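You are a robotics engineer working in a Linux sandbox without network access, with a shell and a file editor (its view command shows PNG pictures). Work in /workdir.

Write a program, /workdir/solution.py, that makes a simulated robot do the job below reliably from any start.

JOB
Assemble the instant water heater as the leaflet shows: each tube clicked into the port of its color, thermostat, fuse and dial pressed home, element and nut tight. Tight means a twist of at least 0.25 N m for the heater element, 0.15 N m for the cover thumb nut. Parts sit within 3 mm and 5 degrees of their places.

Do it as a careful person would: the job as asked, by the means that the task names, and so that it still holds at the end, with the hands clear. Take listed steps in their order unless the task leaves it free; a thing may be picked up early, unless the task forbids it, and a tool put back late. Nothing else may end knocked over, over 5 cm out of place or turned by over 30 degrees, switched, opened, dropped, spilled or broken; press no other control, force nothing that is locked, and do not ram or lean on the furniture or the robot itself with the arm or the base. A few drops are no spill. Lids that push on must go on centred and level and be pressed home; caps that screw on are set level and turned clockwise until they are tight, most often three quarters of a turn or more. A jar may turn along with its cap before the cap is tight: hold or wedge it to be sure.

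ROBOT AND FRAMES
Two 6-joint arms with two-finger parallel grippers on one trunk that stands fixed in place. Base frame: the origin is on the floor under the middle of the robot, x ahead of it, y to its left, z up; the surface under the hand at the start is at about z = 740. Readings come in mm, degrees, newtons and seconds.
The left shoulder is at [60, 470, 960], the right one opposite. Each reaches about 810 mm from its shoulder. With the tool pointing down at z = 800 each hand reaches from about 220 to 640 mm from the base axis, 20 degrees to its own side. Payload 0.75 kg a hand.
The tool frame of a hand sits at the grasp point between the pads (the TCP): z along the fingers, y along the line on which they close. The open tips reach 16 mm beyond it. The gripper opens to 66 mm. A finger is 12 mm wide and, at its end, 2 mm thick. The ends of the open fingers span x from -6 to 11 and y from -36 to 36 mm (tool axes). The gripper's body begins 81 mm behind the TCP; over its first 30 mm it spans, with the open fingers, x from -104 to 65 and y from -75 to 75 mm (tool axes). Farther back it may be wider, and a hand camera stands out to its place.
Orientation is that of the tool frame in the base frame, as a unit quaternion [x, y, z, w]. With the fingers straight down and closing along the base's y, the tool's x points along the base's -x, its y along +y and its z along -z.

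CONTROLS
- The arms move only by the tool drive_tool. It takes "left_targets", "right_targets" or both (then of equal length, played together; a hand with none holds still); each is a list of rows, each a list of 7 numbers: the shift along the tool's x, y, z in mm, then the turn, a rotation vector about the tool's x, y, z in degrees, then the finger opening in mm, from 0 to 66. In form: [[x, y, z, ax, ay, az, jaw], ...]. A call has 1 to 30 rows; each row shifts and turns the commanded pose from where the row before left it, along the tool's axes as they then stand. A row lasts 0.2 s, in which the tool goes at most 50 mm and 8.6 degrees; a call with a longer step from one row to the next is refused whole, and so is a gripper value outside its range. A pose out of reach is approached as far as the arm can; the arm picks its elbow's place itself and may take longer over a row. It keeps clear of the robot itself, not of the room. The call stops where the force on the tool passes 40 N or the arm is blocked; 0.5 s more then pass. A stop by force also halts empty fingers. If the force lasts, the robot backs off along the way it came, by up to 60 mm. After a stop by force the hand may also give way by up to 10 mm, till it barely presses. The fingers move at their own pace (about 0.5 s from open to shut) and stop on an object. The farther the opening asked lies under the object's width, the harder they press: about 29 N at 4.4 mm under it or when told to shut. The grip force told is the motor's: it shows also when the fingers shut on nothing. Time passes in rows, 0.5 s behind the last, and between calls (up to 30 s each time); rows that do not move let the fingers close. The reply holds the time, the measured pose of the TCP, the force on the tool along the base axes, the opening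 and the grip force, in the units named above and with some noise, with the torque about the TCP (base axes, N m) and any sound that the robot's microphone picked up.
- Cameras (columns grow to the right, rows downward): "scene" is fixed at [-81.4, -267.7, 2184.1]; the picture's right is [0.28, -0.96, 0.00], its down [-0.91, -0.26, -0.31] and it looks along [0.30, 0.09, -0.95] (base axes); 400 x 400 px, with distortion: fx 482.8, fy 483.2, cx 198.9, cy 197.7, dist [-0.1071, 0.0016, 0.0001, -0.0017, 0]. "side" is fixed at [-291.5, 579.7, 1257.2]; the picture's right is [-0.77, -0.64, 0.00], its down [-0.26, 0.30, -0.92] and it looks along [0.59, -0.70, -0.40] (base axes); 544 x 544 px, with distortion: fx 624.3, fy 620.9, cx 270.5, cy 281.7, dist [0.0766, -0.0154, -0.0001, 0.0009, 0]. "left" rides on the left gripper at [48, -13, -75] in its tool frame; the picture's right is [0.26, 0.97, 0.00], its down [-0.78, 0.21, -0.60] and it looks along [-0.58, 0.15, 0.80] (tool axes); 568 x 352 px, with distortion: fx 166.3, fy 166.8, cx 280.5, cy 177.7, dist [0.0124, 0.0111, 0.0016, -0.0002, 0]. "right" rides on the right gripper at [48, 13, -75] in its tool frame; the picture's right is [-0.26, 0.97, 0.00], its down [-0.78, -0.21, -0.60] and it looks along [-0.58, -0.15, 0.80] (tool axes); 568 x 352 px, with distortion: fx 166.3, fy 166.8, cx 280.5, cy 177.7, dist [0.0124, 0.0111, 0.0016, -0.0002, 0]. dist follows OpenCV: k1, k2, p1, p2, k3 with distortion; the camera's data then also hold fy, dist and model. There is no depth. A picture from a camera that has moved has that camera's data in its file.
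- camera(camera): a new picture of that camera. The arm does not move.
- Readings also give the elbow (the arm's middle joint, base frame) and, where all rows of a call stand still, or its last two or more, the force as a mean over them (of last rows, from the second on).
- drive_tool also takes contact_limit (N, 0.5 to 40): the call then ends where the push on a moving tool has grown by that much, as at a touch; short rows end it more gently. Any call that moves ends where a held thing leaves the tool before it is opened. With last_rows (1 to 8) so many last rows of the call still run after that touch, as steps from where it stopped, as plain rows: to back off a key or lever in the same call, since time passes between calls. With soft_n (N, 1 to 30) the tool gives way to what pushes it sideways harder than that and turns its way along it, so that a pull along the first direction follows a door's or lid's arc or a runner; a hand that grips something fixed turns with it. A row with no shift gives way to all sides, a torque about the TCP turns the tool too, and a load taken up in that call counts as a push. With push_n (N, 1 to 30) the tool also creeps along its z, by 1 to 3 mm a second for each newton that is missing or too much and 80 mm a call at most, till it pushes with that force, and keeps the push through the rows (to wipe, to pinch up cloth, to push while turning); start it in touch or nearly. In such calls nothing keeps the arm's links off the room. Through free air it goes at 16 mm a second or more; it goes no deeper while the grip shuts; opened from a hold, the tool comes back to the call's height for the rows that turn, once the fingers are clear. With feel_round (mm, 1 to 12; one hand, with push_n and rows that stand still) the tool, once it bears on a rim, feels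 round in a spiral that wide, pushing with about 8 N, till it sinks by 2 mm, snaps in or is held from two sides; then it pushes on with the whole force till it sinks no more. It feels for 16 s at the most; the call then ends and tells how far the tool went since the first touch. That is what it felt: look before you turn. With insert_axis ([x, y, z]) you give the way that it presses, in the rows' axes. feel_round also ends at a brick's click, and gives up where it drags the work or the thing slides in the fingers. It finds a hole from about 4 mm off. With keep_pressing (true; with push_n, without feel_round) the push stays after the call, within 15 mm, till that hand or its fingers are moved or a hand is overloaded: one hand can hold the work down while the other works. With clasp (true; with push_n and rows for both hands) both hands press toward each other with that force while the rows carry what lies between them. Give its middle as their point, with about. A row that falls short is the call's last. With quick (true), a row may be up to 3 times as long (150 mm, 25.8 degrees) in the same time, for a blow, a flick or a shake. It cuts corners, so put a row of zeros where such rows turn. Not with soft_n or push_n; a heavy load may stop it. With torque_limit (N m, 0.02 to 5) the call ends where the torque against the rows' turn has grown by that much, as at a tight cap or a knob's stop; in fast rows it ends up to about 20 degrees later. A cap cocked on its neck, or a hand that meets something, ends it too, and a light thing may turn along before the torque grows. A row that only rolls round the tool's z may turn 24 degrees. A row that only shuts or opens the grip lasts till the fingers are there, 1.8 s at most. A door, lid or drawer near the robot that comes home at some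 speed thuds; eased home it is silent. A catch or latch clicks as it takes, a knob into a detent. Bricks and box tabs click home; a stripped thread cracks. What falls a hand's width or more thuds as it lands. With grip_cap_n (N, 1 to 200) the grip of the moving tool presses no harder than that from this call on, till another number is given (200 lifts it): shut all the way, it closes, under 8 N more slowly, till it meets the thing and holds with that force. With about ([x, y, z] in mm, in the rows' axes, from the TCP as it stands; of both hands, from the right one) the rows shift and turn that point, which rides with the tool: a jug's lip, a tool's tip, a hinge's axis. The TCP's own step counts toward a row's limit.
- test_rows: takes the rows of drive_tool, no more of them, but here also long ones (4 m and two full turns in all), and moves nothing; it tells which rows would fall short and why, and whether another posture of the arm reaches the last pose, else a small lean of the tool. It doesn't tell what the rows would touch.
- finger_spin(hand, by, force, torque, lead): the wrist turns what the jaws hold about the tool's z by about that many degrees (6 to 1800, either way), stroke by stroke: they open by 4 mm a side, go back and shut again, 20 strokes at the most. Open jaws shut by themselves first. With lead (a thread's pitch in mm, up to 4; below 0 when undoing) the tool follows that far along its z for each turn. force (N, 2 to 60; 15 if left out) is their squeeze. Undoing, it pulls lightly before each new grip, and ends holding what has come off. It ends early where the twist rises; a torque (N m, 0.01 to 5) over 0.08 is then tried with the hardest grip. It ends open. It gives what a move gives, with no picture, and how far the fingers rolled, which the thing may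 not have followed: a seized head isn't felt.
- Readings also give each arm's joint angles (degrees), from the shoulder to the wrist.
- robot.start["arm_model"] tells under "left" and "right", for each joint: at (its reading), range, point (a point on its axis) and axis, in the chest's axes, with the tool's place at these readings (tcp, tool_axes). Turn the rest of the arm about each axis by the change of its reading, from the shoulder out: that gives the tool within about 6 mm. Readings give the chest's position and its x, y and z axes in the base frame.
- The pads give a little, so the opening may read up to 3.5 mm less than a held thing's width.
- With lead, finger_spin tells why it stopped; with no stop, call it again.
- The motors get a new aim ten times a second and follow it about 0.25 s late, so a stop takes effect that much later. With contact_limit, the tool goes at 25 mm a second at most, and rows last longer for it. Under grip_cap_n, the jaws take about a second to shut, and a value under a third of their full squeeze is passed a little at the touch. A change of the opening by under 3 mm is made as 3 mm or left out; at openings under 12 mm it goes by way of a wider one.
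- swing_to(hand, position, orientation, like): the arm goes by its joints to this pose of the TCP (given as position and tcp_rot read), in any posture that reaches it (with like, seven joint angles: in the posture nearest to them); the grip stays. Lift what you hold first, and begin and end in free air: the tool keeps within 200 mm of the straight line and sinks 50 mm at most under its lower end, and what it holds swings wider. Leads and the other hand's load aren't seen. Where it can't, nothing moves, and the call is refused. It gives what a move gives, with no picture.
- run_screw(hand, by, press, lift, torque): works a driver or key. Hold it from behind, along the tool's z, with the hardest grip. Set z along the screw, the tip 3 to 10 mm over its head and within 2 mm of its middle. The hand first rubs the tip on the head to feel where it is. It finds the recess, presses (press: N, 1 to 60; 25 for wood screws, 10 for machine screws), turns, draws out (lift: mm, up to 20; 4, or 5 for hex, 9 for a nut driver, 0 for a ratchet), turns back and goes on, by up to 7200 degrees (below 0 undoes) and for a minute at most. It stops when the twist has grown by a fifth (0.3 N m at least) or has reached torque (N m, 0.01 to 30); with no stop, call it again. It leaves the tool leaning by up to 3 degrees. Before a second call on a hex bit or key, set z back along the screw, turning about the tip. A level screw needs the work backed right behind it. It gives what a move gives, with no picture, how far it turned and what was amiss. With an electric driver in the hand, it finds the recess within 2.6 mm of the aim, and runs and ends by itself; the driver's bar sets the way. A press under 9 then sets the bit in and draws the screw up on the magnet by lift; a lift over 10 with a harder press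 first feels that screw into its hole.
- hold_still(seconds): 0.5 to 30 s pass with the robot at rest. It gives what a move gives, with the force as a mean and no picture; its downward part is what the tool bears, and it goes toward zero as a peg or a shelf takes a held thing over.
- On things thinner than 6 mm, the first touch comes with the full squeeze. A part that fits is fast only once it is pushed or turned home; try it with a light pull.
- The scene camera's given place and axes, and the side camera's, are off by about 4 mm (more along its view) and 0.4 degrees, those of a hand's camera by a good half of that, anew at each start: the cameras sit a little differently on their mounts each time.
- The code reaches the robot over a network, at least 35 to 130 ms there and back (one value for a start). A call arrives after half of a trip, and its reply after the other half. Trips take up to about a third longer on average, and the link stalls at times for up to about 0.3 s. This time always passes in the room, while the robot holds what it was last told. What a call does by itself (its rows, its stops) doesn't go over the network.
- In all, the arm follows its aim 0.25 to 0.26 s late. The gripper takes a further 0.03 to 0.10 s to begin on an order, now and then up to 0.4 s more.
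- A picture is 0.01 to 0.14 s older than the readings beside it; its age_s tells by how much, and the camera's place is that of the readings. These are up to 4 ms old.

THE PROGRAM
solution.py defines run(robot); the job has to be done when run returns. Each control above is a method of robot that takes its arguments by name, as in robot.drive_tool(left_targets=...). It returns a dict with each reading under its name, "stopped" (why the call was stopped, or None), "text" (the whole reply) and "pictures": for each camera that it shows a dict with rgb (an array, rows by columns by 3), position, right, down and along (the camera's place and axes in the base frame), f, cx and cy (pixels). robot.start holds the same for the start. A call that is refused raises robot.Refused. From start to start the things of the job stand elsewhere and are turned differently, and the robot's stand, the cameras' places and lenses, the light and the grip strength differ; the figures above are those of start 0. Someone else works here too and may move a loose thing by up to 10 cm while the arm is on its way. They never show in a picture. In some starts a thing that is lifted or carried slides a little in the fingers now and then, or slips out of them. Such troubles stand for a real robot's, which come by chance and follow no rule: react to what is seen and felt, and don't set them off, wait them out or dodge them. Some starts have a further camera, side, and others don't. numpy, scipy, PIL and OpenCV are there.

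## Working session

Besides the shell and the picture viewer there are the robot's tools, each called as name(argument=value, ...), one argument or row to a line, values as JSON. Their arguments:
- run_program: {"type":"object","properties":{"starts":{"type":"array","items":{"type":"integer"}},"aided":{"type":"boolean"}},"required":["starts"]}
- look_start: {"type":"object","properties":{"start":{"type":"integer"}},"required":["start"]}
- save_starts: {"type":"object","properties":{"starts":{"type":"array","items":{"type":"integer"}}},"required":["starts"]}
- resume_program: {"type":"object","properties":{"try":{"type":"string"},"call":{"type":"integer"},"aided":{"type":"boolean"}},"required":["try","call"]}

Start 0 reads:
t: 0.0
left_position: [289.3, 3.9, 1053.6]
left_tcp_rot: [0.003, 1.0, 0.01, -0.005]
left_force: [-1.3, 0.3, -0.7]
left_wrist_torque: [-0.04, -0.02, 0.01]
left_grip_width: 66.1
left_gripper_force: 0.0
left_joint angles: [63.8, 42.0, 0.0, 26.4, 0.1, 112.9, 63.5]
left_elbow: [168.1, 249.8, 1143.1]
right_position: [373.8, -442.1, 1082.7]
right_tcp_rot: [0.0, 1.0, -0.002, -0.01]
right_force: [0.4, 0.7, 0.2]
right_wrist_torque: [0.01, 0.04, 0.0]
right_grip_width: 66.1
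right_gripper_force: 0.1
right_joint angles: [5.1, -7.6, 0.0, 94.3, -0.1, 94.4, 5.1]
right_elbow: [79.1, -467.9, 1264.9]
chest position: [-0.0, 0.0, 959.9]
chest axes: [[1.0, 0.0, 0.0], [0.0, 1.0, 0.0], [0.0, 0.0, 1.0]]
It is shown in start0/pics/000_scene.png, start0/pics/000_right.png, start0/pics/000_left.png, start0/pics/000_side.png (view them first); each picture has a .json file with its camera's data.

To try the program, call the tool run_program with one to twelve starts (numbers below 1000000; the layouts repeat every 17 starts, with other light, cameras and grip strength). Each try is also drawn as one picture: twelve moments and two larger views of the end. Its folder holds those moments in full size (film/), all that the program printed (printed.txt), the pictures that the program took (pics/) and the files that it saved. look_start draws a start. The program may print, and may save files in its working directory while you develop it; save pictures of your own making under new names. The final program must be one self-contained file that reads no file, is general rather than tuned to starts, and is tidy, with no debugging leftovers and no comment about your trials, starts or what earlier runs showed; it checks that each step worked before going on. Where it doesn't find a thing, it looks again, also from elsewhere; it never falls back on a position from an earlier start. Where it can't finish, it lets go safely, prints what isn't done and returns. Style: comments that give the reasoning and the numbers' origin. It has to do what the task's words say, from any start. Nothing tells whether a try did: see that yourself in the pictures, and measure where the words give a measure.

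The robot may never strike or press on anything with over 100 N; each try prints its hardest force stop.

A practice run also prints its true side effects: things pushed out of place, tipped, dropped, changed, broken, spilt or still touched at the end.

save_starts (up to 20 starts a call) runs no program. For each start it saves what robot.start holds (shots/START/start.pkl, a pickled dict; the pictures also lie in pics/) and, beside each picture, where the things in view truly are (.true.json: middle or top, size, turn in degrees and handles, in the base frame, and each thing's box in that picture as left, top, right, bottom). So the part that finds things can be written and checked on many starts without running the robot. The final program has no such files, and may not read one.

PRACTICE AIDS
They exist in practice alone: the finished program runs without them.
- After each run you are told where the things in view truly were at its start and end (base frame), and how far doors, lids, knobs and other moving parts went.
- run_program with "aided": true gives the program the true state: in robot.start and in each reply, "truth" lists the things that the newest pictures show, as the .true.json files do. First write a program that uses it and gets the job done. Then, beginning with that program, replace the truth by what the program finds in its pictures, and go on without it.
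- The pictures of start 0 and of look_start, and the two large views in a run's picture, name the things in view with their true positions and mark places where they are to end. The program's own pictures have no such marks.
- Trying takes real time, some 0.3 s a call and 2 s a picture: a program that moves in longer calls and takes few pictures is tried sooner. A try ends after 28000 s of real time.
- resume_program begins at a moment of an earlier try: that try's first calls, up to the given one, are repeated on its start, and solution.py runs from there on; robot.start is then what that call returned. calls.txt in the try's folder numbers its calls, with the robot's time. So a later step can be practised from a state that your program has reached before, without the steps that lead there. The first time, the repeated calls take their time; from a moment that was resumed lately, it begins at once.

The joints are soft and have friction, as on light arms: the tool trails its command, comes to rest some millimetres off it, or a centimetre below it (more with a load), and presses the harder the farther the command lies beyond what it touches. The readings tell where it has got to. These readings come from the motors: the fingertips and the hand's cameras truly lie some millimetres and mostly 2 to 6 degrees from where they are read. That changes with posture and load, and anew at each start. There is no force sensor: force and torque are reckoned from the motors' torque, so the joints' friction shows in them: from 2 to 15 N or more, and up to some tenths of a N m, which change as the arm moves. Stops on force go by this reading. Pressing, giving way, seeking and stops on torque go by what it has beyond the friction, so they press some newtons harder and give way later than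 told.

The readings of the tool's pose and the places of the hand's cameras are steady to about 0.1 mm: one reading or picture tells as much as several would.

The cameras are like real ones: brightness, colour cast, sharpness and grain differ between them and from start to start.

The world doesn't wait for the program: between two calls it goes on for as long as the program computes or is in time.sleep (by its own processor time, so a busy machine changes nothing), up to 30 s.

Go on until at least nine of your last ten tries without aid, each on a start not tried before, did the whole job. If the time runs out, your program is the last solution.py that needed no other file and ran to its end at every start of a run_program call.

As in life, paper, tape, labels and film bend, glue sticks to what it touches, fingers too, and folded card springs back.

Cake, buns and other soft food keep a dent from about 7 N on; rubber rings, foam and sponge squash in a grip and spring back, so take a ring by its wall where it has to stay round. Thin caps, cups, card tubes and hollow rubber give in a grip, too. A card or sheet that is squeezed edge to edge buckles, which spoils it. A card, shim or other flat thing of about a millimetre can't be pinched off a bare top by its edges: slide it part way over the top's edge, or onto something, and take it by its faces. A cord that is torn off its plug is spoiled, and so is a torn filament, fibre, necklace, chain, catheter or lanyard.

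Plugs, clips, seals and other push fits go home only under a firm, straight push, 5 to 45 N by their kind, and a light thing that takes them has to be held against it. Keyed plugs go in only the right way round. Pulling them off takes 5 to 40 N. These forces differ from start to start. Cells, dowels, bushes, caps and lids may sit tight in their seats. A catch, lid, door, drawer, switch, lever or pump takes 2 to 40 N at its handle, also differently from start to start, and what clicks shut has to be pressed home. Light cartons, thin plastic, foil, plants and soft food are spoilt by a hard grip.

```bash
cd /workdir; ls -laR . | head -60; nproc; free -g; python3 -c "import numpy, scipy, cv2, PIL, sys; print(sys.version, numpy.__version__, scipy.__version__, cv2.__version__, PIL.__version__)"
```

```text
.:
total 16
drwxr-xr-x  4 agent agent 4096 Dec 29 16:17 .
drwxr-xr-x 22 root  root  4096 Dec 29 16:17 ..
drwxr-xr-x  2 agent agent 4096 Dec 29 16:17 pics
drwxr-xr-x  3 agent agent 4096 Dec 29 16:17 start0

./pics:
total 8
drwxr-xr-x 2 agent agent 4096 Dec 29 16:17 .
drwxr-xr-x 4 agent agent 4096 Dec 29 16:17 ..

./start0:
total 12
drwxr-xr-x 3 agent agent 4096 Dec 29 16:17 .
drwxr-xr-x 4 agent agent 4096 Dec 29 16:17 ..
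drwxr-xr-x 2 agent agent 4096 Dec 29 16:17 pics

./start0/pics:
total 1244
drwxr-xr-x 2 agent agent   4096 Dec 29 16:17 .
drwxr-xr-x 3 agent agent   4096 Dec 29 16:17 ..
-rw-r--r-- 1 agent agent    271 Jan  1  1970 000_left.json
-rw-r--r-- 1 agent agent 272739 Jan  1  1970 000_left.png
-rw-r--r-- 1 agent agent    276 Jan  1  1970 000_right.json
-rw-r--r-- 1 agent agent 306338 Jan  1  1970 000_right.png
-rw-r--r-- 1 agent agent    273 Jan  1  1970 000_scene.json
-rw-r--r-- 1 agent agent 244928 Jan  1  1970 000_scene.png
-rw-r--r-- 1 agent agent    276 Jan  1  1970 000_side.json
-rw-r--r-- 1 agent agent 421514 Jan  1  1970 000_side.png
2
               total        used        free      shared  buff/cache   available
Mem:               3           0           3           0           0           3
Swap:              0           0           0
3.13.15 (main, Aug  5 2026, 12:25:43) [GCC 15.3.0] 2.3.5 1.16.1 4.12.0 12.3.0
```

View /workdir/start0/pics/000_scene.png

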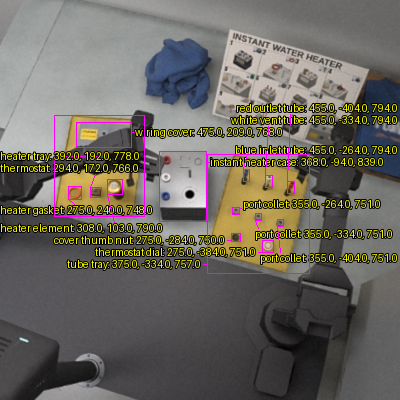

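View /workdir/start0/pics/000_right.png

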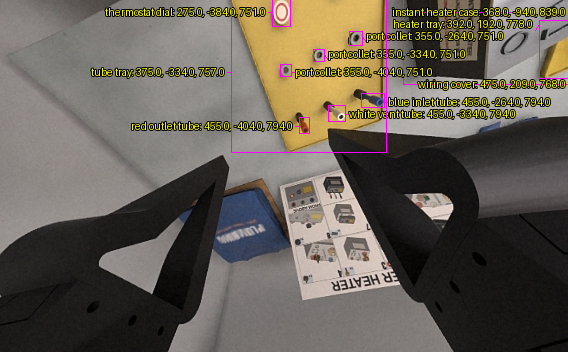

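View /workdir/start0/pics/000_left.png

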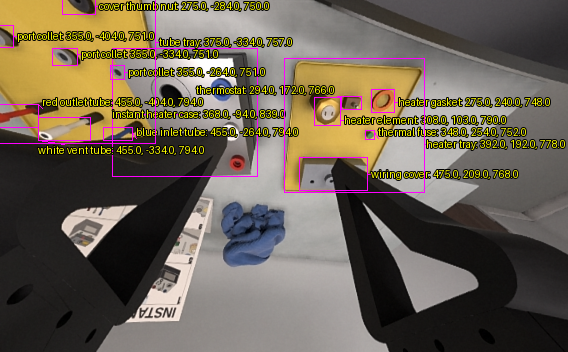

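View /workdir/start0/pics/000_side.png

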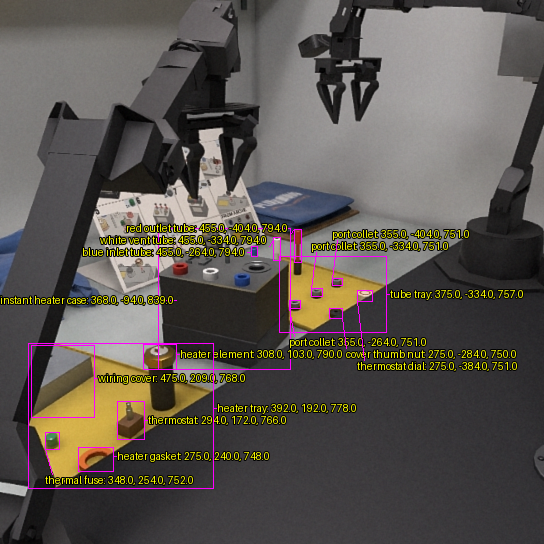

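save_starts(
  starts=[0,1,2,3,4,5,6,7,8,9,10,11,12,13,14,15,16],
)

```text
shots/0: start.pkl, pics/000_scene.true.json, pics/000_right.true.json, pics/000_left.true.json, pics/000_side.true.json
shots/1: start.pkl, pics/000_scene.true.json, pics/000_right.true.json, pics/000_left.true.json, pics/000_side.true.json
shots/2: start.pkl, pics/000_scene.true.json, pics/000_right.true.json, pics/000_left.true.json, pics/000_side.true.json
shots/3: start.pkl, pics/000_scene.true.json, pics/000_right.true.json, pics/000_left.true.json, pics/000_side.true.json
shots/4: start.pkl, pics/000_scene.true.json, pics/000_right.true.json, pics/000_left.true.json, pics/000_side.true.json
shots/5: start.pkl, pics/000_scene.true.json, pics/000_right.true.json, pics/000_left.true.json, pics/000_side.true.json
shots/6: start.pkl, pics/000_scene.true.json, pics/000_right.true.json, pics/000_left.true.json, pics/000_side.true.json
shots/7: start.pkl, pics/000_scene.true.json, pics/000_right.true.json, pics/000_left.true.json, pics/000_side.true.json
shots/8: start.pkl, pics/000_scene.true.json, pics/000_right.true.json, pics/000_left.true.json, pics/000_side.true.json
shots/9: start.pkl, pics/000_scene.true.json, pics/000_right.true.json, pics/000_left.true.json, pics/000_side.true.json
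shots/10: start.pkl, pics/000_scene.true.json, pics/000_right.true.json, pics/000_left.true.json, pics/000_side.true.json
shots/11: start.pkl, pics/000_scene.true.json, pics/000_right.true.json, pics/000_left.true.json, pics/000_side.true.json
shots/12: start.pkl, pics/000_scene.true.json, pics/000_right.true.json, pics/000_left.true.json, pics/000_side.true.json
shots/13: start.pkl, pics/000_scene.true.json, pics/000_right.true.json, pics/000_left.true.json, pics/000_side.true.json
shots/14: start.pkl, pics/000_scene.true.json, pics/000_right.true.json, pics/000_left.true.json, pics/000_side.true.json
shots/15: start.pkl, pics/000_scene.true.json, pics/000_right.true.json, pics/000_left.true.json, pics/000_side.true.json
shots/16: start.pkl, pics/000_scene.true.json, pics/000_right.true.json, pics/000_left.true.json, pics/000_side.true.json
```

```bash
cd /workdir; cat start0/pics/*.json; ls -R shots | head -40; pip list 2>/dev/null
```

```text
{"position": [240.6, -9.4, 1129.1], "right": [-0.2502, 0.968, 0.0222], "down": [0.7822, 0.1885, 0.5938], "along": [0.5706, 0.1659, -0.8043], "f": 166.3, "cx": 280.5, "cy": 177.7, "fy": 166.8, "dist": [0.0124, 0.0111, 0.0016, -0.0002, 0], "model": "radial", "age_s": 0.14}{"position": [326.9, -429.2, 1159.2], "right": [0.2572, 0.9663, -0.0073], "down": [0.7853, -0.2047, 0.5842], "along": [0.5631, -0.156, -0.8116], "f": 166.3, "cx": 280.5, "cy": 177.7, "fy": 166.8, "dist": [0.0124, 0.0111, 0.0016, -0.0002, 0], "model": "radial", "age_s": 0.129}{"position": [-81.4, -267.7, 2184.1], "right": [0.276, -0.9612, 0.0], "down": [-0.9141, -0.2625, -0.309], "along": [0.297, 0.0853, -0.9511], "f": 482.8, "cx": 198.9, "cy": 197.7, "fy": 483.2, "dist": [-0.1071, 0.0016, 0.0001, -0.0017, 0], "model": "radial", "age_s": 0.125}{"position": [-291.5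, 579.7, 1257.2], "right": [-0.7665, -0.6422, 0.0], "down": [-0.2556, 0.305, -0.9174], "along": [0.5892, -0.7032, -0.3979], "f": 624.3, "cx": 270.5, "cy": 281.7, "fy": 620.9, "dist": [0.0766, -0.0154, -0.0001, 0.0009, 0], "model": "radial", "age_s": 0.123}shots:
0
1
10
11
12
13
14
15
16
2
3
4
5
6
7
8
9

shots/0:
pics
start.pkl

shots/0/pics:
000_left.json
000_left.png
000_left.true.json
000_right.json
000_right.png
000_right.true.json
000_scene.json
000_scene.png
000_scene.true.json
000_side.json
000_side.png
000_side.true.json

shots/1:
pics
start.pkl
```

```bash
cd /workdir; cat shots/0/pics/000_scene.true.json; echo; cat shots/0/pics/000_left.true.json; echo; python3 -c "
import pickle
d=pickle.load(open('shots/0/start.pkl','rb'))
for k,v in d.items():
    if k=='pictures':
        for c,p in v.items(): print(c,{a:(b if a!='rgb' else b.shape) for a,b in p.items()})
    else: print(k,':',v)
"; ls shots/*/pics | grep side.png | wc -l
```

```text
{"time_s": 0.0, "things": [{"name": "instant heater case", "centre": [368.0, -94.0, 839.0], "size": [174.0, 134.0, 199.0], "yaw": 16.0, "tilt": 0, "foot_top_z": [740.0, 939.0], "box": [159, 151, 206, 221]}, {"name": "heater gasket", "centre": [275.0, 240.0, 748.0], "size": [42.0, 42.0, 8.0], "yaw": -79.0, "tilt": 0, "foot_top_z": [744.0, 752.0], "box": [68, 186, 81, 199]}, {"name": "port collet", "centre": [355.0, -264.0, 751.0], "size": [20.0, 19.0, 14.0], "yaw": -90.0, "tilt": 0, "foot_top_z": [744.0, 758.0], "box": [232, 207, 239, 214]}, {"name": "port collet", "centre": [355.0, -334.0, 751.0], "size": [20.0, 19.0, 14.0], "yaw": -90.0, "tilt": 0, "foot_top_z": [744.0, 758.0], "box": [255, 213, 261, 220]}, {"name": "port collet", "centre": [355.0, -404.0, 751.0], "size": [20.0, 19.0, 14.0], "yaw": -90.0, "tilt": 0, "foot_top_z":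 [744.0, 758.0], "box": [277, 219, 283, 226]}, {"name": "wiring cover", "centre": [475.0, 209.0, 768.0], "size": [162.0, 86.0, 49.0], "yaw": -79.0, "tilt": 0, "foot_top_z": [744.0, 793.0], "box": [76, 122, 131, 147]}, {"name": "heater element", "centre": [308.0, 103.0, 790.0], "size": [44.0, 44.0, 86.0], "yaw": -79.0, "tilt": 0, "foot_top_z": [747.0, 833.0], "box": [107, 179, 122, 194]}, {"name": "thermostat", "centre": [294.0, 172.0, 766.0], "size": [30.0, 22.0, 45.0], "yaw": -79.0, "tilt": 0, "foot_top_z": [744.0, 789.0], "box": [90, 187, 101, 197]}, {"name": "thermal fuse", "centre": [348.0, 254.0, 752.0], "size": [16.0, 16.0, 16.0], "yaw": -79.0, "tilt": 0, "foot_top_z": [744.0, 760.0]}, {"name": "cover thumb nut", "centre": [275.0, -284.0, 750.0], "size": [25.0, 24.0, 12.0], "yaw": -90.0, "tilt": 0, "foot_top_z": [744.0, 756.0], "box": [231, 233, 240, 241]}, {"name": "thermostat dial", "centre": [275.0, -384.0, 751.0], "size": [30.0, 30.0, 14.0], "yaw": -90.0, "tilt": 0, "foot_top_z": [744.0, 758.0], "box": [262, 240, 273, 252]}, {"name": "blue inlet tube", "centre": [455.0, -264.0, 794.0], "size": [14.0, 14.0, 100.0], "yaw": -90.0, "tilt": 0, "foot_top_z": [744.0, 844.0], "box": [243, 169, 249, 181]}, {"name": "white vent tube", "centre": [455.0, -334.0, 794.0], "size": [14.0, 14.0, 100.0], "yaw": -90.0, "tilt": 0, "foot_top_z": [744.0, 844.0], "box": [265, 175, 272, 187]}, {"name": "red outlet tube", "centre": [455.0, -404.0, 794.0], "size": [14.0, 14.0, 100.0], "yaw": -90.0, "tilt": 0, "foot_top_z": [744.0, 844.0], "box": [287, 181, 294, 193]}, {"name": "tube tray", "centre": [375.0, -334.0, 757.0], "size": [250.0, 330.0, 34.0], "yaw": -90.0, "tilt": 0, "foot_top_z": [740.0, 774.0], "box": [207, 154, 309, 273]}, {"name": "heater tray", "centre": [392.0, 192.0, 778.0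], "size": [250.0, 330.0, 76.0], "yaw": -79.0, "tilt": 0, "foot_top_z": [740.0, 816.0], "box": [54, 115, 144, 216]}]}
{"time_s": 0.0, "things": [{"name": "instant heater case", "centre": [368.0, -94.0, 839.0], "size": [174.0, 134.0, 199.0], "yaw": 16.0, "tilt": 0, "foot_top_z": [740.0, 939.0], "box": [112, 48, 257, 176]}, {"name": "heater gasket", "centre": [275.0, 240.0, 748.0], "size": [42.0, 42.0, 8.0], "yaw": -79.0, "tilt": 0, "foot_top_z": [744.0, 752.0], "box": [371, 89, 394, 112]}, {"name": "port collet", "centre": [355.0, -264.0, 751.0], "size": [20.0, 19.0, 14.0], "yaw": -90.0, "tilt": 0, "foot_top_z": [744.0, 758.0], "box": [110, 65, 124, 79]}, {"name": "port collet", "centre": [355.0, -334.0, 751.0], "size": [20.0, 19.0, 14.0], "yaw": -90.0, "tilt": 0, "foot_top_z": [744.0, 758.0], "box": [52, 48, 77, 65]}, {"name": "port collet", "centre": [355.0, -404.0, 751.0], "size": [20.0, 19.0, 14.0], "yaw": -90.0, "tilt": 0, "foot_top_z": [744.0, 758.0], "box": [-22, 25, 13, 47]}, {"name": "wiring cover", "centre": [475.0, 209.0, 768.0], "size": [162.0, 86.0, 49.0], "yaw": -79.0, "tilt": 0, "foot_top_z": [744.0, 793.0], "box": [299, 157, 367, 190]}, {"name": "heater element", "centre": [308.0, 103.0, 790.0], "size": [44.0, 44.0, 86.0], "yaw": -79.0, "tilt": 0, "foot_top_z": [747.0, 833.0], "box": [314, 97, 340, 125]}, {"name": "thermostat", "centre": [294.0, 172.0, 766.0], "size": [30.0, 22.0, 45.0], "yaw": -79.0, "tilt": 0, "foot_top_z": [744.0, 789.0], "box": [341, 96, 361, 109]}, {"name": "thermal fuse", "centre": [348.0, 254.0, 752.0], "size": [16.0, 16.0, 16.0], "yaw": -79.0, "tilt": 0, "foot_top_z": [744.0, 760.0], "box": [365, 130, 374, 139]}, {"name": "cover thumb nut", "centre": [275.0, -284.0, 750.0], "size": [25.0, 24.0, 12.0], "yaw": -90.0, "tilt": 0, "foot_top_z":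 [744.0, 756.0], "box": [62, -13, 95, 14]}, {"name": "thermostat dial", "centre": [275.0, -384.0, 751.0], "size": [30.0, 30.0, 14.0], "yaw": -90.0, "tilt": 0, "foot_top_z": [744.0, 758.0]}, {"name": "blue inlet tube", "centre": [455.0, -264.0, 794.0], "size": [14.0, 14.0, 100.0], "yaw": -90.0, "tilt": 0, "foot_top_z": [744.0, 844.0], "box": [103, 127, 132, 140]}, {"name": "white vent tube", "centre": [455.0, -334.0, 794.0], "size": [14.0, 14.0, 100.0], "yaw": -90.0, "tilt": 0, "foot_top_z": [744.0, 844.0], "box": [38, 117, 90, 140]}, {"name": "red outlet tube", "centre": [455.0, -404.0, 794.0], "size": [14.0, 14.0, 100.0], "yaw": -90.0, "tilt": 0, "foot_top_z": [744.0, 844.0], "box": [-39, 104, 38, 127]}, {"name": "tube tray", "centre": [375.0, -334.0, 757.0], "size": [250.0, 330.0, 34.0], "yaw": -90.0, "tilt": 0, "foot_top_z": [740.0, 774.0], "box": [-63, -34, 155, 143]}, {"name": "heater tray", "centre": [392.0, 192.0, 778.0], "size": [250.0, 330.0, 76.0], "yaw": -79.0, "tilt": 0, "foot_top_z": [740.0, 816.0], "box": [284, 58, 424, 192]}]}
stopped : None
text : t: 0.0
left_position: [289.3, 3.9, 1053.6]
left_tcp_rot: [0.003, 1.0, 0.01, -0.005]
left_force: [-1.3, 0.3, -0.7]
left_wrist_torque: [-0.04, -0.02, 0.01]
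left_grip_width: 66.1
left_gripper_force: 0.0
left_joint angles: [63.8, 42.0, 0.0, 26.4, 0.1, 112.9, 63.5]
left_elbow: [168.1, 249.8, 1143.1]
right_position: [373.8, -442.1, 1082.7]
right_tcp_rot: [0.0, 1.0, -0.002, -0.01]
right_force: [0.4, 0.7, 0.2]
right_wrist_torque: [0.01, 0.04, 0.0]
right_grip_width: 66.1
right_gripper_force: 0.1
right_joint angles: [5.1, -7.6, 0.0, 94.3, -0.1, 94.4, 5.1]
right_elbow: [79.1, -467.9, 1264.9]
chest position: [-0.0, 0.0, 959.9]
chest axes: [[1.0, 0.0, 0.0], [0.0, 1.0, 0.0], [0.0, 0.0, 1.0]]
t : 0.0
left_position : [289.3, 3.9, 1053.6]
left_tcp_rot : [0.003, 1.0, 0.01, -0.005]
left_force : [-1.3, 0.3, -0.7]
left_wrist_torque : [-0.04, -0.02, 0.01]
left_grip_width : 66.1
left_gripper_force : 0.0
left_joint angles : [63.8, 42.0, 0.0, 26.4, 0.1, 112.9, 63.5]
left_elbow : [168.1, 249.8, 1143.1]
right_position : [373.8, -442.1, 1082.7]
right_tcp_rot : [0.0, 1.0, -0.002, -0.01]
right_force : [0.4, 0.7, 0.2]
right_wrist_torque : [0.01, 0.04, 0.0]
right_grip_width : 66.1
right_gripper_force : 0.1
right_joint angles : [5.1, -7.6, 0.0, 94.3, -0.1, 94.4, 5.1]
right_elbow : [79.1, -467.9, 1264.9]
chest position : [-0.0, 0.0, 959.9]
chest axes : [[1.0, 0.0, 0.0], [0.0, 1.0, 0.0], [0.0, 0.0, 1.0]]
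scene {'position': array([ -81.4, -267.7, 2184.1]), 'right': array([ 0.276 , -0.9612,  0.    ]), 'down': array([-0.9141, -0.2625, -0.309 ]), 'along': array([ 0.297 ,  0.0853, -0.9511]), 'f': 482.8, 'cx': 198.9, 'cy': 197.7, 'fy': 483.2, 'dist': array([-1.071e-01,  1.600e-03,  1.000e-04, -1.700e-03,  0.000e+00]), 'model': 'radial', 'age_s': 0.125, 'rgb': (400, 400, 3)}
right {'position': array([ 326.9, -429.2, 1159.2]), 'right': array([ 0.2572,  0.9663, -0.0073]), 'down': array([ 0.7853, -0.2047,  0.5842]), 'along': array([ 0.5631, -0.156 , -0.8116]), 'f': 166.3, 'cx': 280.5, 'cy': 177.7, 'fy': 166.8, 'dist': array([ 0.0124,  0.0111,  0.0016, -0.0002,  0.    ]), 'model': 'radial', 'age_s': 0.129, 'rgb': (352, 568, 3)}
left {'position': array([ 240.6,   -9.4, 1129.1]), 'right': array([-0.2502,  0.968 ,  0.0222]), 'down': array([0.7822, 0.1885, 0.5938]), 'along': array([ 0.5706,  0.1659, -0.8043]), 'f': 166.3, 'cx': 280.5, 'cy': 177.7, 'fy': 166.8, 'dist': array([ 0.0124,  0.0111,  0.0016, -0.0002,  0.    ]), 'model': 'radial', 'age_s': 0.14, 'rgb': (352, 568, 3)}
side {'position': array([-291.5,  579.7, 1257.2]), 'right': array([-0.7665, -0.6422,  0.    ]), 'down': array([-0.2556,  0.305 , -0.9174]), 'along': array([ 0.5892, -0.7032, -0.3979]), 'f': 624.3, 'cx': 270.5, 'cy': 281.7, 'fy': 620.9, 'dist': array([ 0.0766, -0.0154, -0.0001,  0.0009,  0.    ]), 'model': 'radial', 'age_s': 0.123, 'rgb': (544, 544, 3)}
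arm_model : {'left': {'at': [63.8, 42.02, 0.01, 26.44, 0.07, 112.91, 63.46], 'range': [[-175.0, 175.0], [-104.0, 70.0], [0.0, 0.0], [2.0, 178.0], [-175.0, 175.0], [-105.0, 126.0], [-175.0, 175.0]], 'point': [[60.0, 470.0, -48.1], [60.0, 470.0, 0.0], [60.0, 470.0, 0.0], [168.2, 250.1, 183.0], [250.4, 83.2, 256.4], [291.4, -0.2, 293.2], [290.2, 1.9, 188.4]], 'axis': [[0.0, 0.0, -1.0], [0.8972, 0.4416, 0.0], [0.0, 0.0, 0.0], [0.8972, 0.4416, 0.0], [-0.4107, 0.8346, -0.3672], [0.8974, 0.4411, -0.0012], [0.0116, -0.0209, 0.9997]], 'slides': [False, False, False, False, False, False, False], 'tcp': [289.2, 3.9, 93.5], 'tool_axes': [[-0.9999, 0.0055, 0.0109], [0.0057, 0.9998, 0.0208], [-0.0108, 0.0209, -0.9997]]}, 'right': {'at': [5.1, -7.62, 0.0, 94.31, -0.07, 94.43, 5.09], 'range': [[-175.0, 175.0], [-104.0, 70.0], [0.0, 0.0], [2.0, 178.0], [-175.0, 175.0], [-105.0, 126.0], [-175.0, 175.0]], 'point': [[60.0, -470.0, -48.0], [60.0, -470.0, 0.0], [60.0, -470.0, 0.0], [79.1, -468.3, 305.2], [278.0, -450.5, 316.8], [377.5, -441.6, 322.6], [375.4, -442.0, 217.8]], 'axis': [[0.0, 0.0, 1.0], [-0.089, 0.996, 0.0], [0.0, 0.0, 0.0], [-0.089, 0.996, 0.0], [0.9944, 0.0888, 0.0577], [-0.0889, 0.996, -0.0013], [-0.0194, -0.003, -0.9998]], 'slides': [False, False, False, False, False, False, False], 'tcp': [373.7, -442.2, 122.9], 'tool_axes': [[-0.9998, 0.0007, 0.0186], [0.0007, 1.0, -0.003], [-0.0186, -0.003, -0.9998]]}}
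17
```

```bash
cd /workdir; mkdir -p v; python3 -c "
import pickle, numpy as np, cv2
ims=[]
for s in range(17):
    d=pickle.load(open(f'shots/{s}/start.pkl','rb'))
    im=d['pictures']['scene']['rgb'].copy()
    print(s,{c:(p['rgb'].shape,round(p['f'])) for c,p in d['pictures'].items()}, d['pictures']['scene']['position'], d['left_position'], d['right_position'],d['chest position'])
    im=cv2.resize(im,(400,400))
    cv2.putText(im,str(s),(5,20),0,0.7,(255,255,0),2)
    ims.append(im)
ims+= [np.zeros_like(ims[0])]
for k in range(2):
    g=np.vstack([np.hstack(ims[k*9+r*3:k*9+r*3+3]) for r in range(3)])
    cv2.imwrite(f'v/scenes{k}.png',g[...,::-1])
d=pickle.load(open(f'shots/0/start.pkl','rb'))
cv2.imwrite('v/s0.png',cv2.resize(d['pictures']['scene']['rgb'][20:290,40:380],None,fx=4,fy=4,interpolation=cv2.INTER_CUBIC)[...,::-1])
"
python3 -c "
import json
for s in range(17):
    T={}
    for c in ['scene','left','right','side']:
        try: j=json.load(open(f'/workdir/shots/{s}/pics/000_{c}.true.json'))
        except: continue
        for t in j['things']: T[(t['name'],tuple(t['centre']))]=t
    print('---',s)
    for k,t in sorted(T.items()): print('  ',t['name'],t['centre'],t['size'],t['yaw'])
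" > v/truth.txt; head -70 v/truth.txt
```

```text
0 {'scene': ((400, 400, 3), 483), 'right': ((352, 568, 3), 166), 'left': ((352, 568, 3), 166), 'side': ((544, 544, 3), 624)} [ -81.4 -267.7 2184.1] [289.3, 3.9, 1053.6] [373.8, -442.1, 1082.7] [-0.0, 0.0, 959.9]
1 {'scene': ((400, 400, 3), 386), 'right': ((352, 568, 3), 166), 'left': ((352, 568, 3), 166), 'side': ((544, 544, 3), 604)} [ 119.3  185.8 1830.1] [286.9, -27.2, 1010.5] [371.2, -448.1, 1038.6] [0.1, -0.0, 960.0]
2 {'scene': ((400, 400, 3), 316), 'right': ((352, 568, 3), 166), 'left': ((352, 568, 3), 166), 'side': ((544, 544, 3), 435)} [  98.8    9.4 1969.5] [394.4, 468.5, 1033.8] [316.7, -376.0, 1135.2] [0.0, -0.0, 960.1]
3 {'scene': ((400, 400, 3), 347), 'right': ((352, 568, 3), 166), 'left': ((352, 568, 3), 166), 'side': ((544, 544, 3), 621)} [ 221.5  -26.4 1892.6] [287.8, 23.0, 1049.1] [363.6, -418.4, 1094.2] [-0.1, -0.0, 960.1]
4 {'scene': ((400, 400, 3), 382), 'right': ((352, 568, 3), 166), 'left': ((352, 568, 3), 166), 'side': ((544, 544, 3), 634)} [ 372.2  114.3 1864.6] [352.6, 17.5, 1010.5] [354.6, -414.7, 1042.6] [0.1, -0.1, 959.9]
5 {'scene': ((400, 400, 3), 373), 'right': ((352, 568, 3), 166), 'left': ((352, 568, 3), 166), 'side': ((544, 544, 3), 742)} [ 414.6   11.3 1920.7] [288.7, 2.2, 1011.5] [319.0, -270.9, 1113.0] [-0.0, 0.1, 959.8]
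6 {'scene': ((400, 400, 3), 483), 'right': ((352, 568, 3), 166), 'left': ((352, 568, 3), 166), 'side': ((544, 544, 3), 742)} [ -62.4  356.6 2226.4] [394.5, 470.2, 1033.8] [297.0, -331.0, 1127.7] [-0.0, -0.1, 959.9]
7 {'scene': ((400, 400, 3), 408), 'right': ((352, 568, 3), 166), 'left': ((352, 568, 3), 166), 'side': ((544, 544, 3), 635)} [ 230.1  -92.4 1913. ] [288.4, -13.1, 1010.6] [403.4, -396.4, 1096.3] [-0.2, -0.1, 960.0]
8 {'scene': ((400, 400, 3), 354), 'right': ((352, 568, 3), 166), 'left': ((352, 568, 3), 166), 'side': ((544, 544, 3), 742)} [ 566.1  -90.5 1889. ] [288.4, -13.7, 1010.5] [352.1, -386.9, 1106.2] [-0.1, 0.0, 959.8]
9 {'scene': ((400, 400, 3), 356), 'right': ((352, 568, 3), 166), 'left': ((352, 568, 3), 166), 'side': ((544, 544, 3), 606)} [ 178.7   19.1 1838.9] [286.4, -28.4, 1009.9] [288.7, -341.1, 1111.0] [-0.1, -0.1, 960.0]
10 {'scene': ((400, 400, 3), 318), 'right': ((352, 568, 3), 166), 'left': ((352, 568, 3), 166), 'side': ((544, 544, 3), 446)} [   7.    88.4 1932. ] [394.6, 468.8, 1034.1] [349.7, -410.9, 1089.3] [0.1, -0.0, 960.0]
11 {'scene': ((400, 400, 3), 421), 'right': ((352, 568, 3), 166), 'left': ((352, 568, 3), 166), 'side': ((544, 544, 3), 686)} [  70.3  509.4 1763.3] [394.8, 471.0, 1049.3] [252.3, -398.0, 1056.3] [-0.0, 0.1, 960.2]
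12 {'scene': ((400, 400, 3), 422), 'right': ((352, 568, 3), 166), 'left': ((352, 568, 3), 166), 'side': ((544, 544, 3), 742)} [ 358.2  146.1 1991.3] [394.8, 471.5, 1034.4] [313.8, -397.5, 1093.1] [0.1, -0.0, 960.0]
13 {'scene': ((400, 400, 3), 483), 'right': ((352, 568, 3), 166), 'left': ((352, 568, 3), 166), 'side': ((544, 544, 3), 572)} [  27.7  197.2 2158.5] [288.4, -10.5, 1038.9] [425.9, -412.4, 1034.4] [0.1, 0.2, 960.0]
14 {'scene': ((400, 400, 3), 314), 'right': ((352, 568, 3), 166), 'left': ((352, 568, 3), 166), 'side': ((544, 544, 3), 742)} [ 113.9   50.4 1952.9] [394.5, 470.6, 1034.1] [311.3, -390.0, 1112.4] [0.1, 0.0, 959.9]
15 {'scene': ((400, 400, 3), 443), 'right': ((352, 568, 3), 166), 'left': ((352, 568, 3), 166), 'side': ((544, 544, 3), 636)} [ 218.2 -152.2 1973.3] [394.7, 468.8, 1034.0] [315.5, -478.5, 1145.1] [-0.0, 0.1, 960.1]
16 {'scene': ((400, 400, 3), 386), 'right': ((352, 568, 3), 166), 'left': ((352, 568, 3), 166), 'side': ((544, 544, 3), 573)} [ 218.3  235.3 1937.4] [393.9, 468.9, 1033.7] [288.1, -304.0, 1142.7] [-0.0, 0.0, 960.1]
--- 0
   blue inlet tube [455.0, -264.0, 794.0] [14.0, 14.0, 100.0] -90.0
   cover thumb nut [275.0, -284.0, 750.0] [25.0, 24.0, 12.0] -90.0
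   heater element [308.0, 103.0, 790.0] [44.0, 44.0, 86.0] -79.0
   heater gasket [275.0, 240.0, 748.0] [42.0, 42.0, 8.0] -79.0
   heater tray [392.0, 192.0, 778.0] [250.0, 330.0, 76.0] -79.0
   instant heater case [368.0, -94.0, 839.0] [174.0, 134.0, 199.0] 16.0
   port collet [355.0, -404.0, 751.0] [20.0, 19.0, 14.0] -90.0
   port collet [355.0, -334.0, 751.0] [20.0, 19.0, 14.0] -90.0
   port collet [355.0, -264.0, 751.0] [20.0, 19.0, 14.0] -90.0
   red outlet tube [455.0, -404.0, 794.0] [14.0, 14.0, 100.0] -90.0
   thermal fuse [348.0, 254.0, 752.0] [16.0, 16.0, 16.0] -79.0
   thermostat [294.0, 172.0, 766.0] [30.0, 22.0, 45.0] -79.0
   thermostat dial [275.0, -384.0, 751.0] [30.0, 30.0, 14.0] -90.0
   tube tray [375.0, -334.0, 757.0] [250.0, 330.0, 34.0] -90.0
   white vent tube [455.0, -334.0, 794.0] [14.0, 14.0, 100.0] -90.0
   wiring cover [475.0, 209.0, 768.0] [162.0, 86.0, 49.0] -79.0
--- 1
   blue inlet tube [465.0, -302.0, 794.0] [14.0, 14.0, 100.0] -98.0
   cover thumb nut [284.0, -296.0, 750.0] [25.0, 24.0, 12.0] -98.0
   heater element [298.0, 132.0, 790.0] [44.0, 44.0, 86.0] -89.0
   heater gasket [292.0, 272.0, 748.0] [42.0, 42.0, 8.0] -89.0
   heater tray [397.0, 203.0, 778.0] [250.0, 330.0, 76.0] -89.0
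   instant heater case [384.0, -59.0, 839.0] [174.0, 134.0, 199.0] -64.0
   port collet [346.0, -426.0, 751.0] [20.0, 19.0, 14.0] -98.0
   port collet [356.0, -357.0, 751.0] [20.0, 19.0, 14.0] -98.0
   port collet [366.0, -287.0, 751.0] [20.0, 19.0, 14.0] -98.0
   red outlet tube [445.0, -440.0, 794.0] [14.0, 14.0, 100.0] -98.0
   thermal fuse [367.0, 272.0, 752.0] [16.0, 16.0, 16.0] -89.0
   thermostat [297.0, 202.0, 766.0] [30.0, 22.0, 45.0] -89.0
   thermostat dial [270.0, -395.0, 751.0] [30.0, 30.0, 14.0] -98.0
   tube tray [376.0, -360.0, 757.0] [250.0, 330.0, 34.0] -98.0
   white vent tube [455.0, -371.0, 794.0] [14.0, 14.0, 100.0] -98.0
   wiring cover [482.0, 204.0, 768.0] [162.0, 86.0, 49.0] -89.0
--- 2
   blue inlet tube [513.0, -341.0, 794.0] [14.0, 14.0, 100.0] -93.0
   cover thumb nut [332.0, -353.0, 750.0] [25.0, 24.0, 12.0] -93.0
   heater element [385.0, 71.0, 790.0] [44.0, 44.0, 86.0] -85.0
   heater gasket [368.0, 210.0, 748.0] [42.0, 42.0, 8.0] -85.0
   heater tray [479.0, 149.0, 778.0] [250.0, 330.0, 76.0] -85.0
   instant heater case [415.0, -111.0, 839.0] [174.0, 134.0, 199.0] 23.0
   port collet [407.0, -477.0, 751.0] [20.0, 19.0, 14.0] -93.0
   port collet [410.0, -407.0, 751.0] [20.0, 19.0, 14.0] -93.0
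   port collet [413.0, -337.0, 751.0] [20.0, 19.0, 14.0] -93.0
   red outlet tube [507.0, -481.0, 794.0] [14.0, 14.0, 100.0] -93.0
   thermal fuse [443.0, 216.0, 752.0] [16.0, 16.0, 16.0] -85.0
   thermostat [379.0, 140.0, 766.0] [30.0, 22.0, 45.0] -85.0
   thermostat dial [328.0, -453.0, 751.0] [30.0, 30.0, 14.0] -93.0
   tube tray [430.0, -408.0, 757.0] [250.0, 330.0, 34.0] -93.0
   white vent tube [510.0, -411.0, 794.0] [14.0, 14.0, 100.0] -93.0
   wiring cover [563.0, 157.0, 768.0] [162.0, 86.0, 49.0] -85.0
--- 3
   blue inlet tube [504.0, -271.0, 794.0] [14.0, 14.0, 100.0] -90.0
   cover thumb nut [324.0, -292.0, 750.0] [25.0, 24.0, 12.0] -90.0
   heater element [318.0, 131.0, 790.0] [44.0, 44.0, 86.0] -93.0
   heater gasket [321.0, 271.0, 748.0] [42.0, 42.0, 8.0] -93.0
   heater tray [422.0, 195.0, 778.0] [250.0, 330.0, 76.0] -93.0
   instant heater case [459.0, -69.0, 839.0] [174.0, 134.0, 199.0] -121.0
   port collet [404.0, -412.0, 751.0] [20.0, 19.0, 14.0] -90.0
   port collet [404.0, -342.0, 751.0] [20.0, 19.0, 14.0] -90.0
   port collet [404.0, -272.0, 751.0] [20.0, 19.0, 14.0] -90.0
   red outlet tube [504.0, -411.0, 794.0] [14.0, 14.0, 100.0] -90.0
   thermal fuse [396.0, 267.0, 752.0] [16.0, 16.0, 16.0] -93.0
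   thermostat [322.0, 201.0, 766.0] [30.0, 22.0, 45.0] -93.0
   thermostat dial [324.0, -392.0, 751.0] [30.0, 30.0, 14.0] -90.0
   tube tray [424.0, -342.0, 757.0] [250.0, 330.0, 34.0] -90.0
   white vent tube [504.0, -341.0, 794.0] [14.0, 14.0, 100.0] -90.0
   wiring cover [506.0, 190.0, 768.0] [162.0, 86.0, 49.0] -93.0
--- 4
   blue inlet tube [501.0, -253.0, 794.0] [14.0, 14.0, 100.0] -87.0
```

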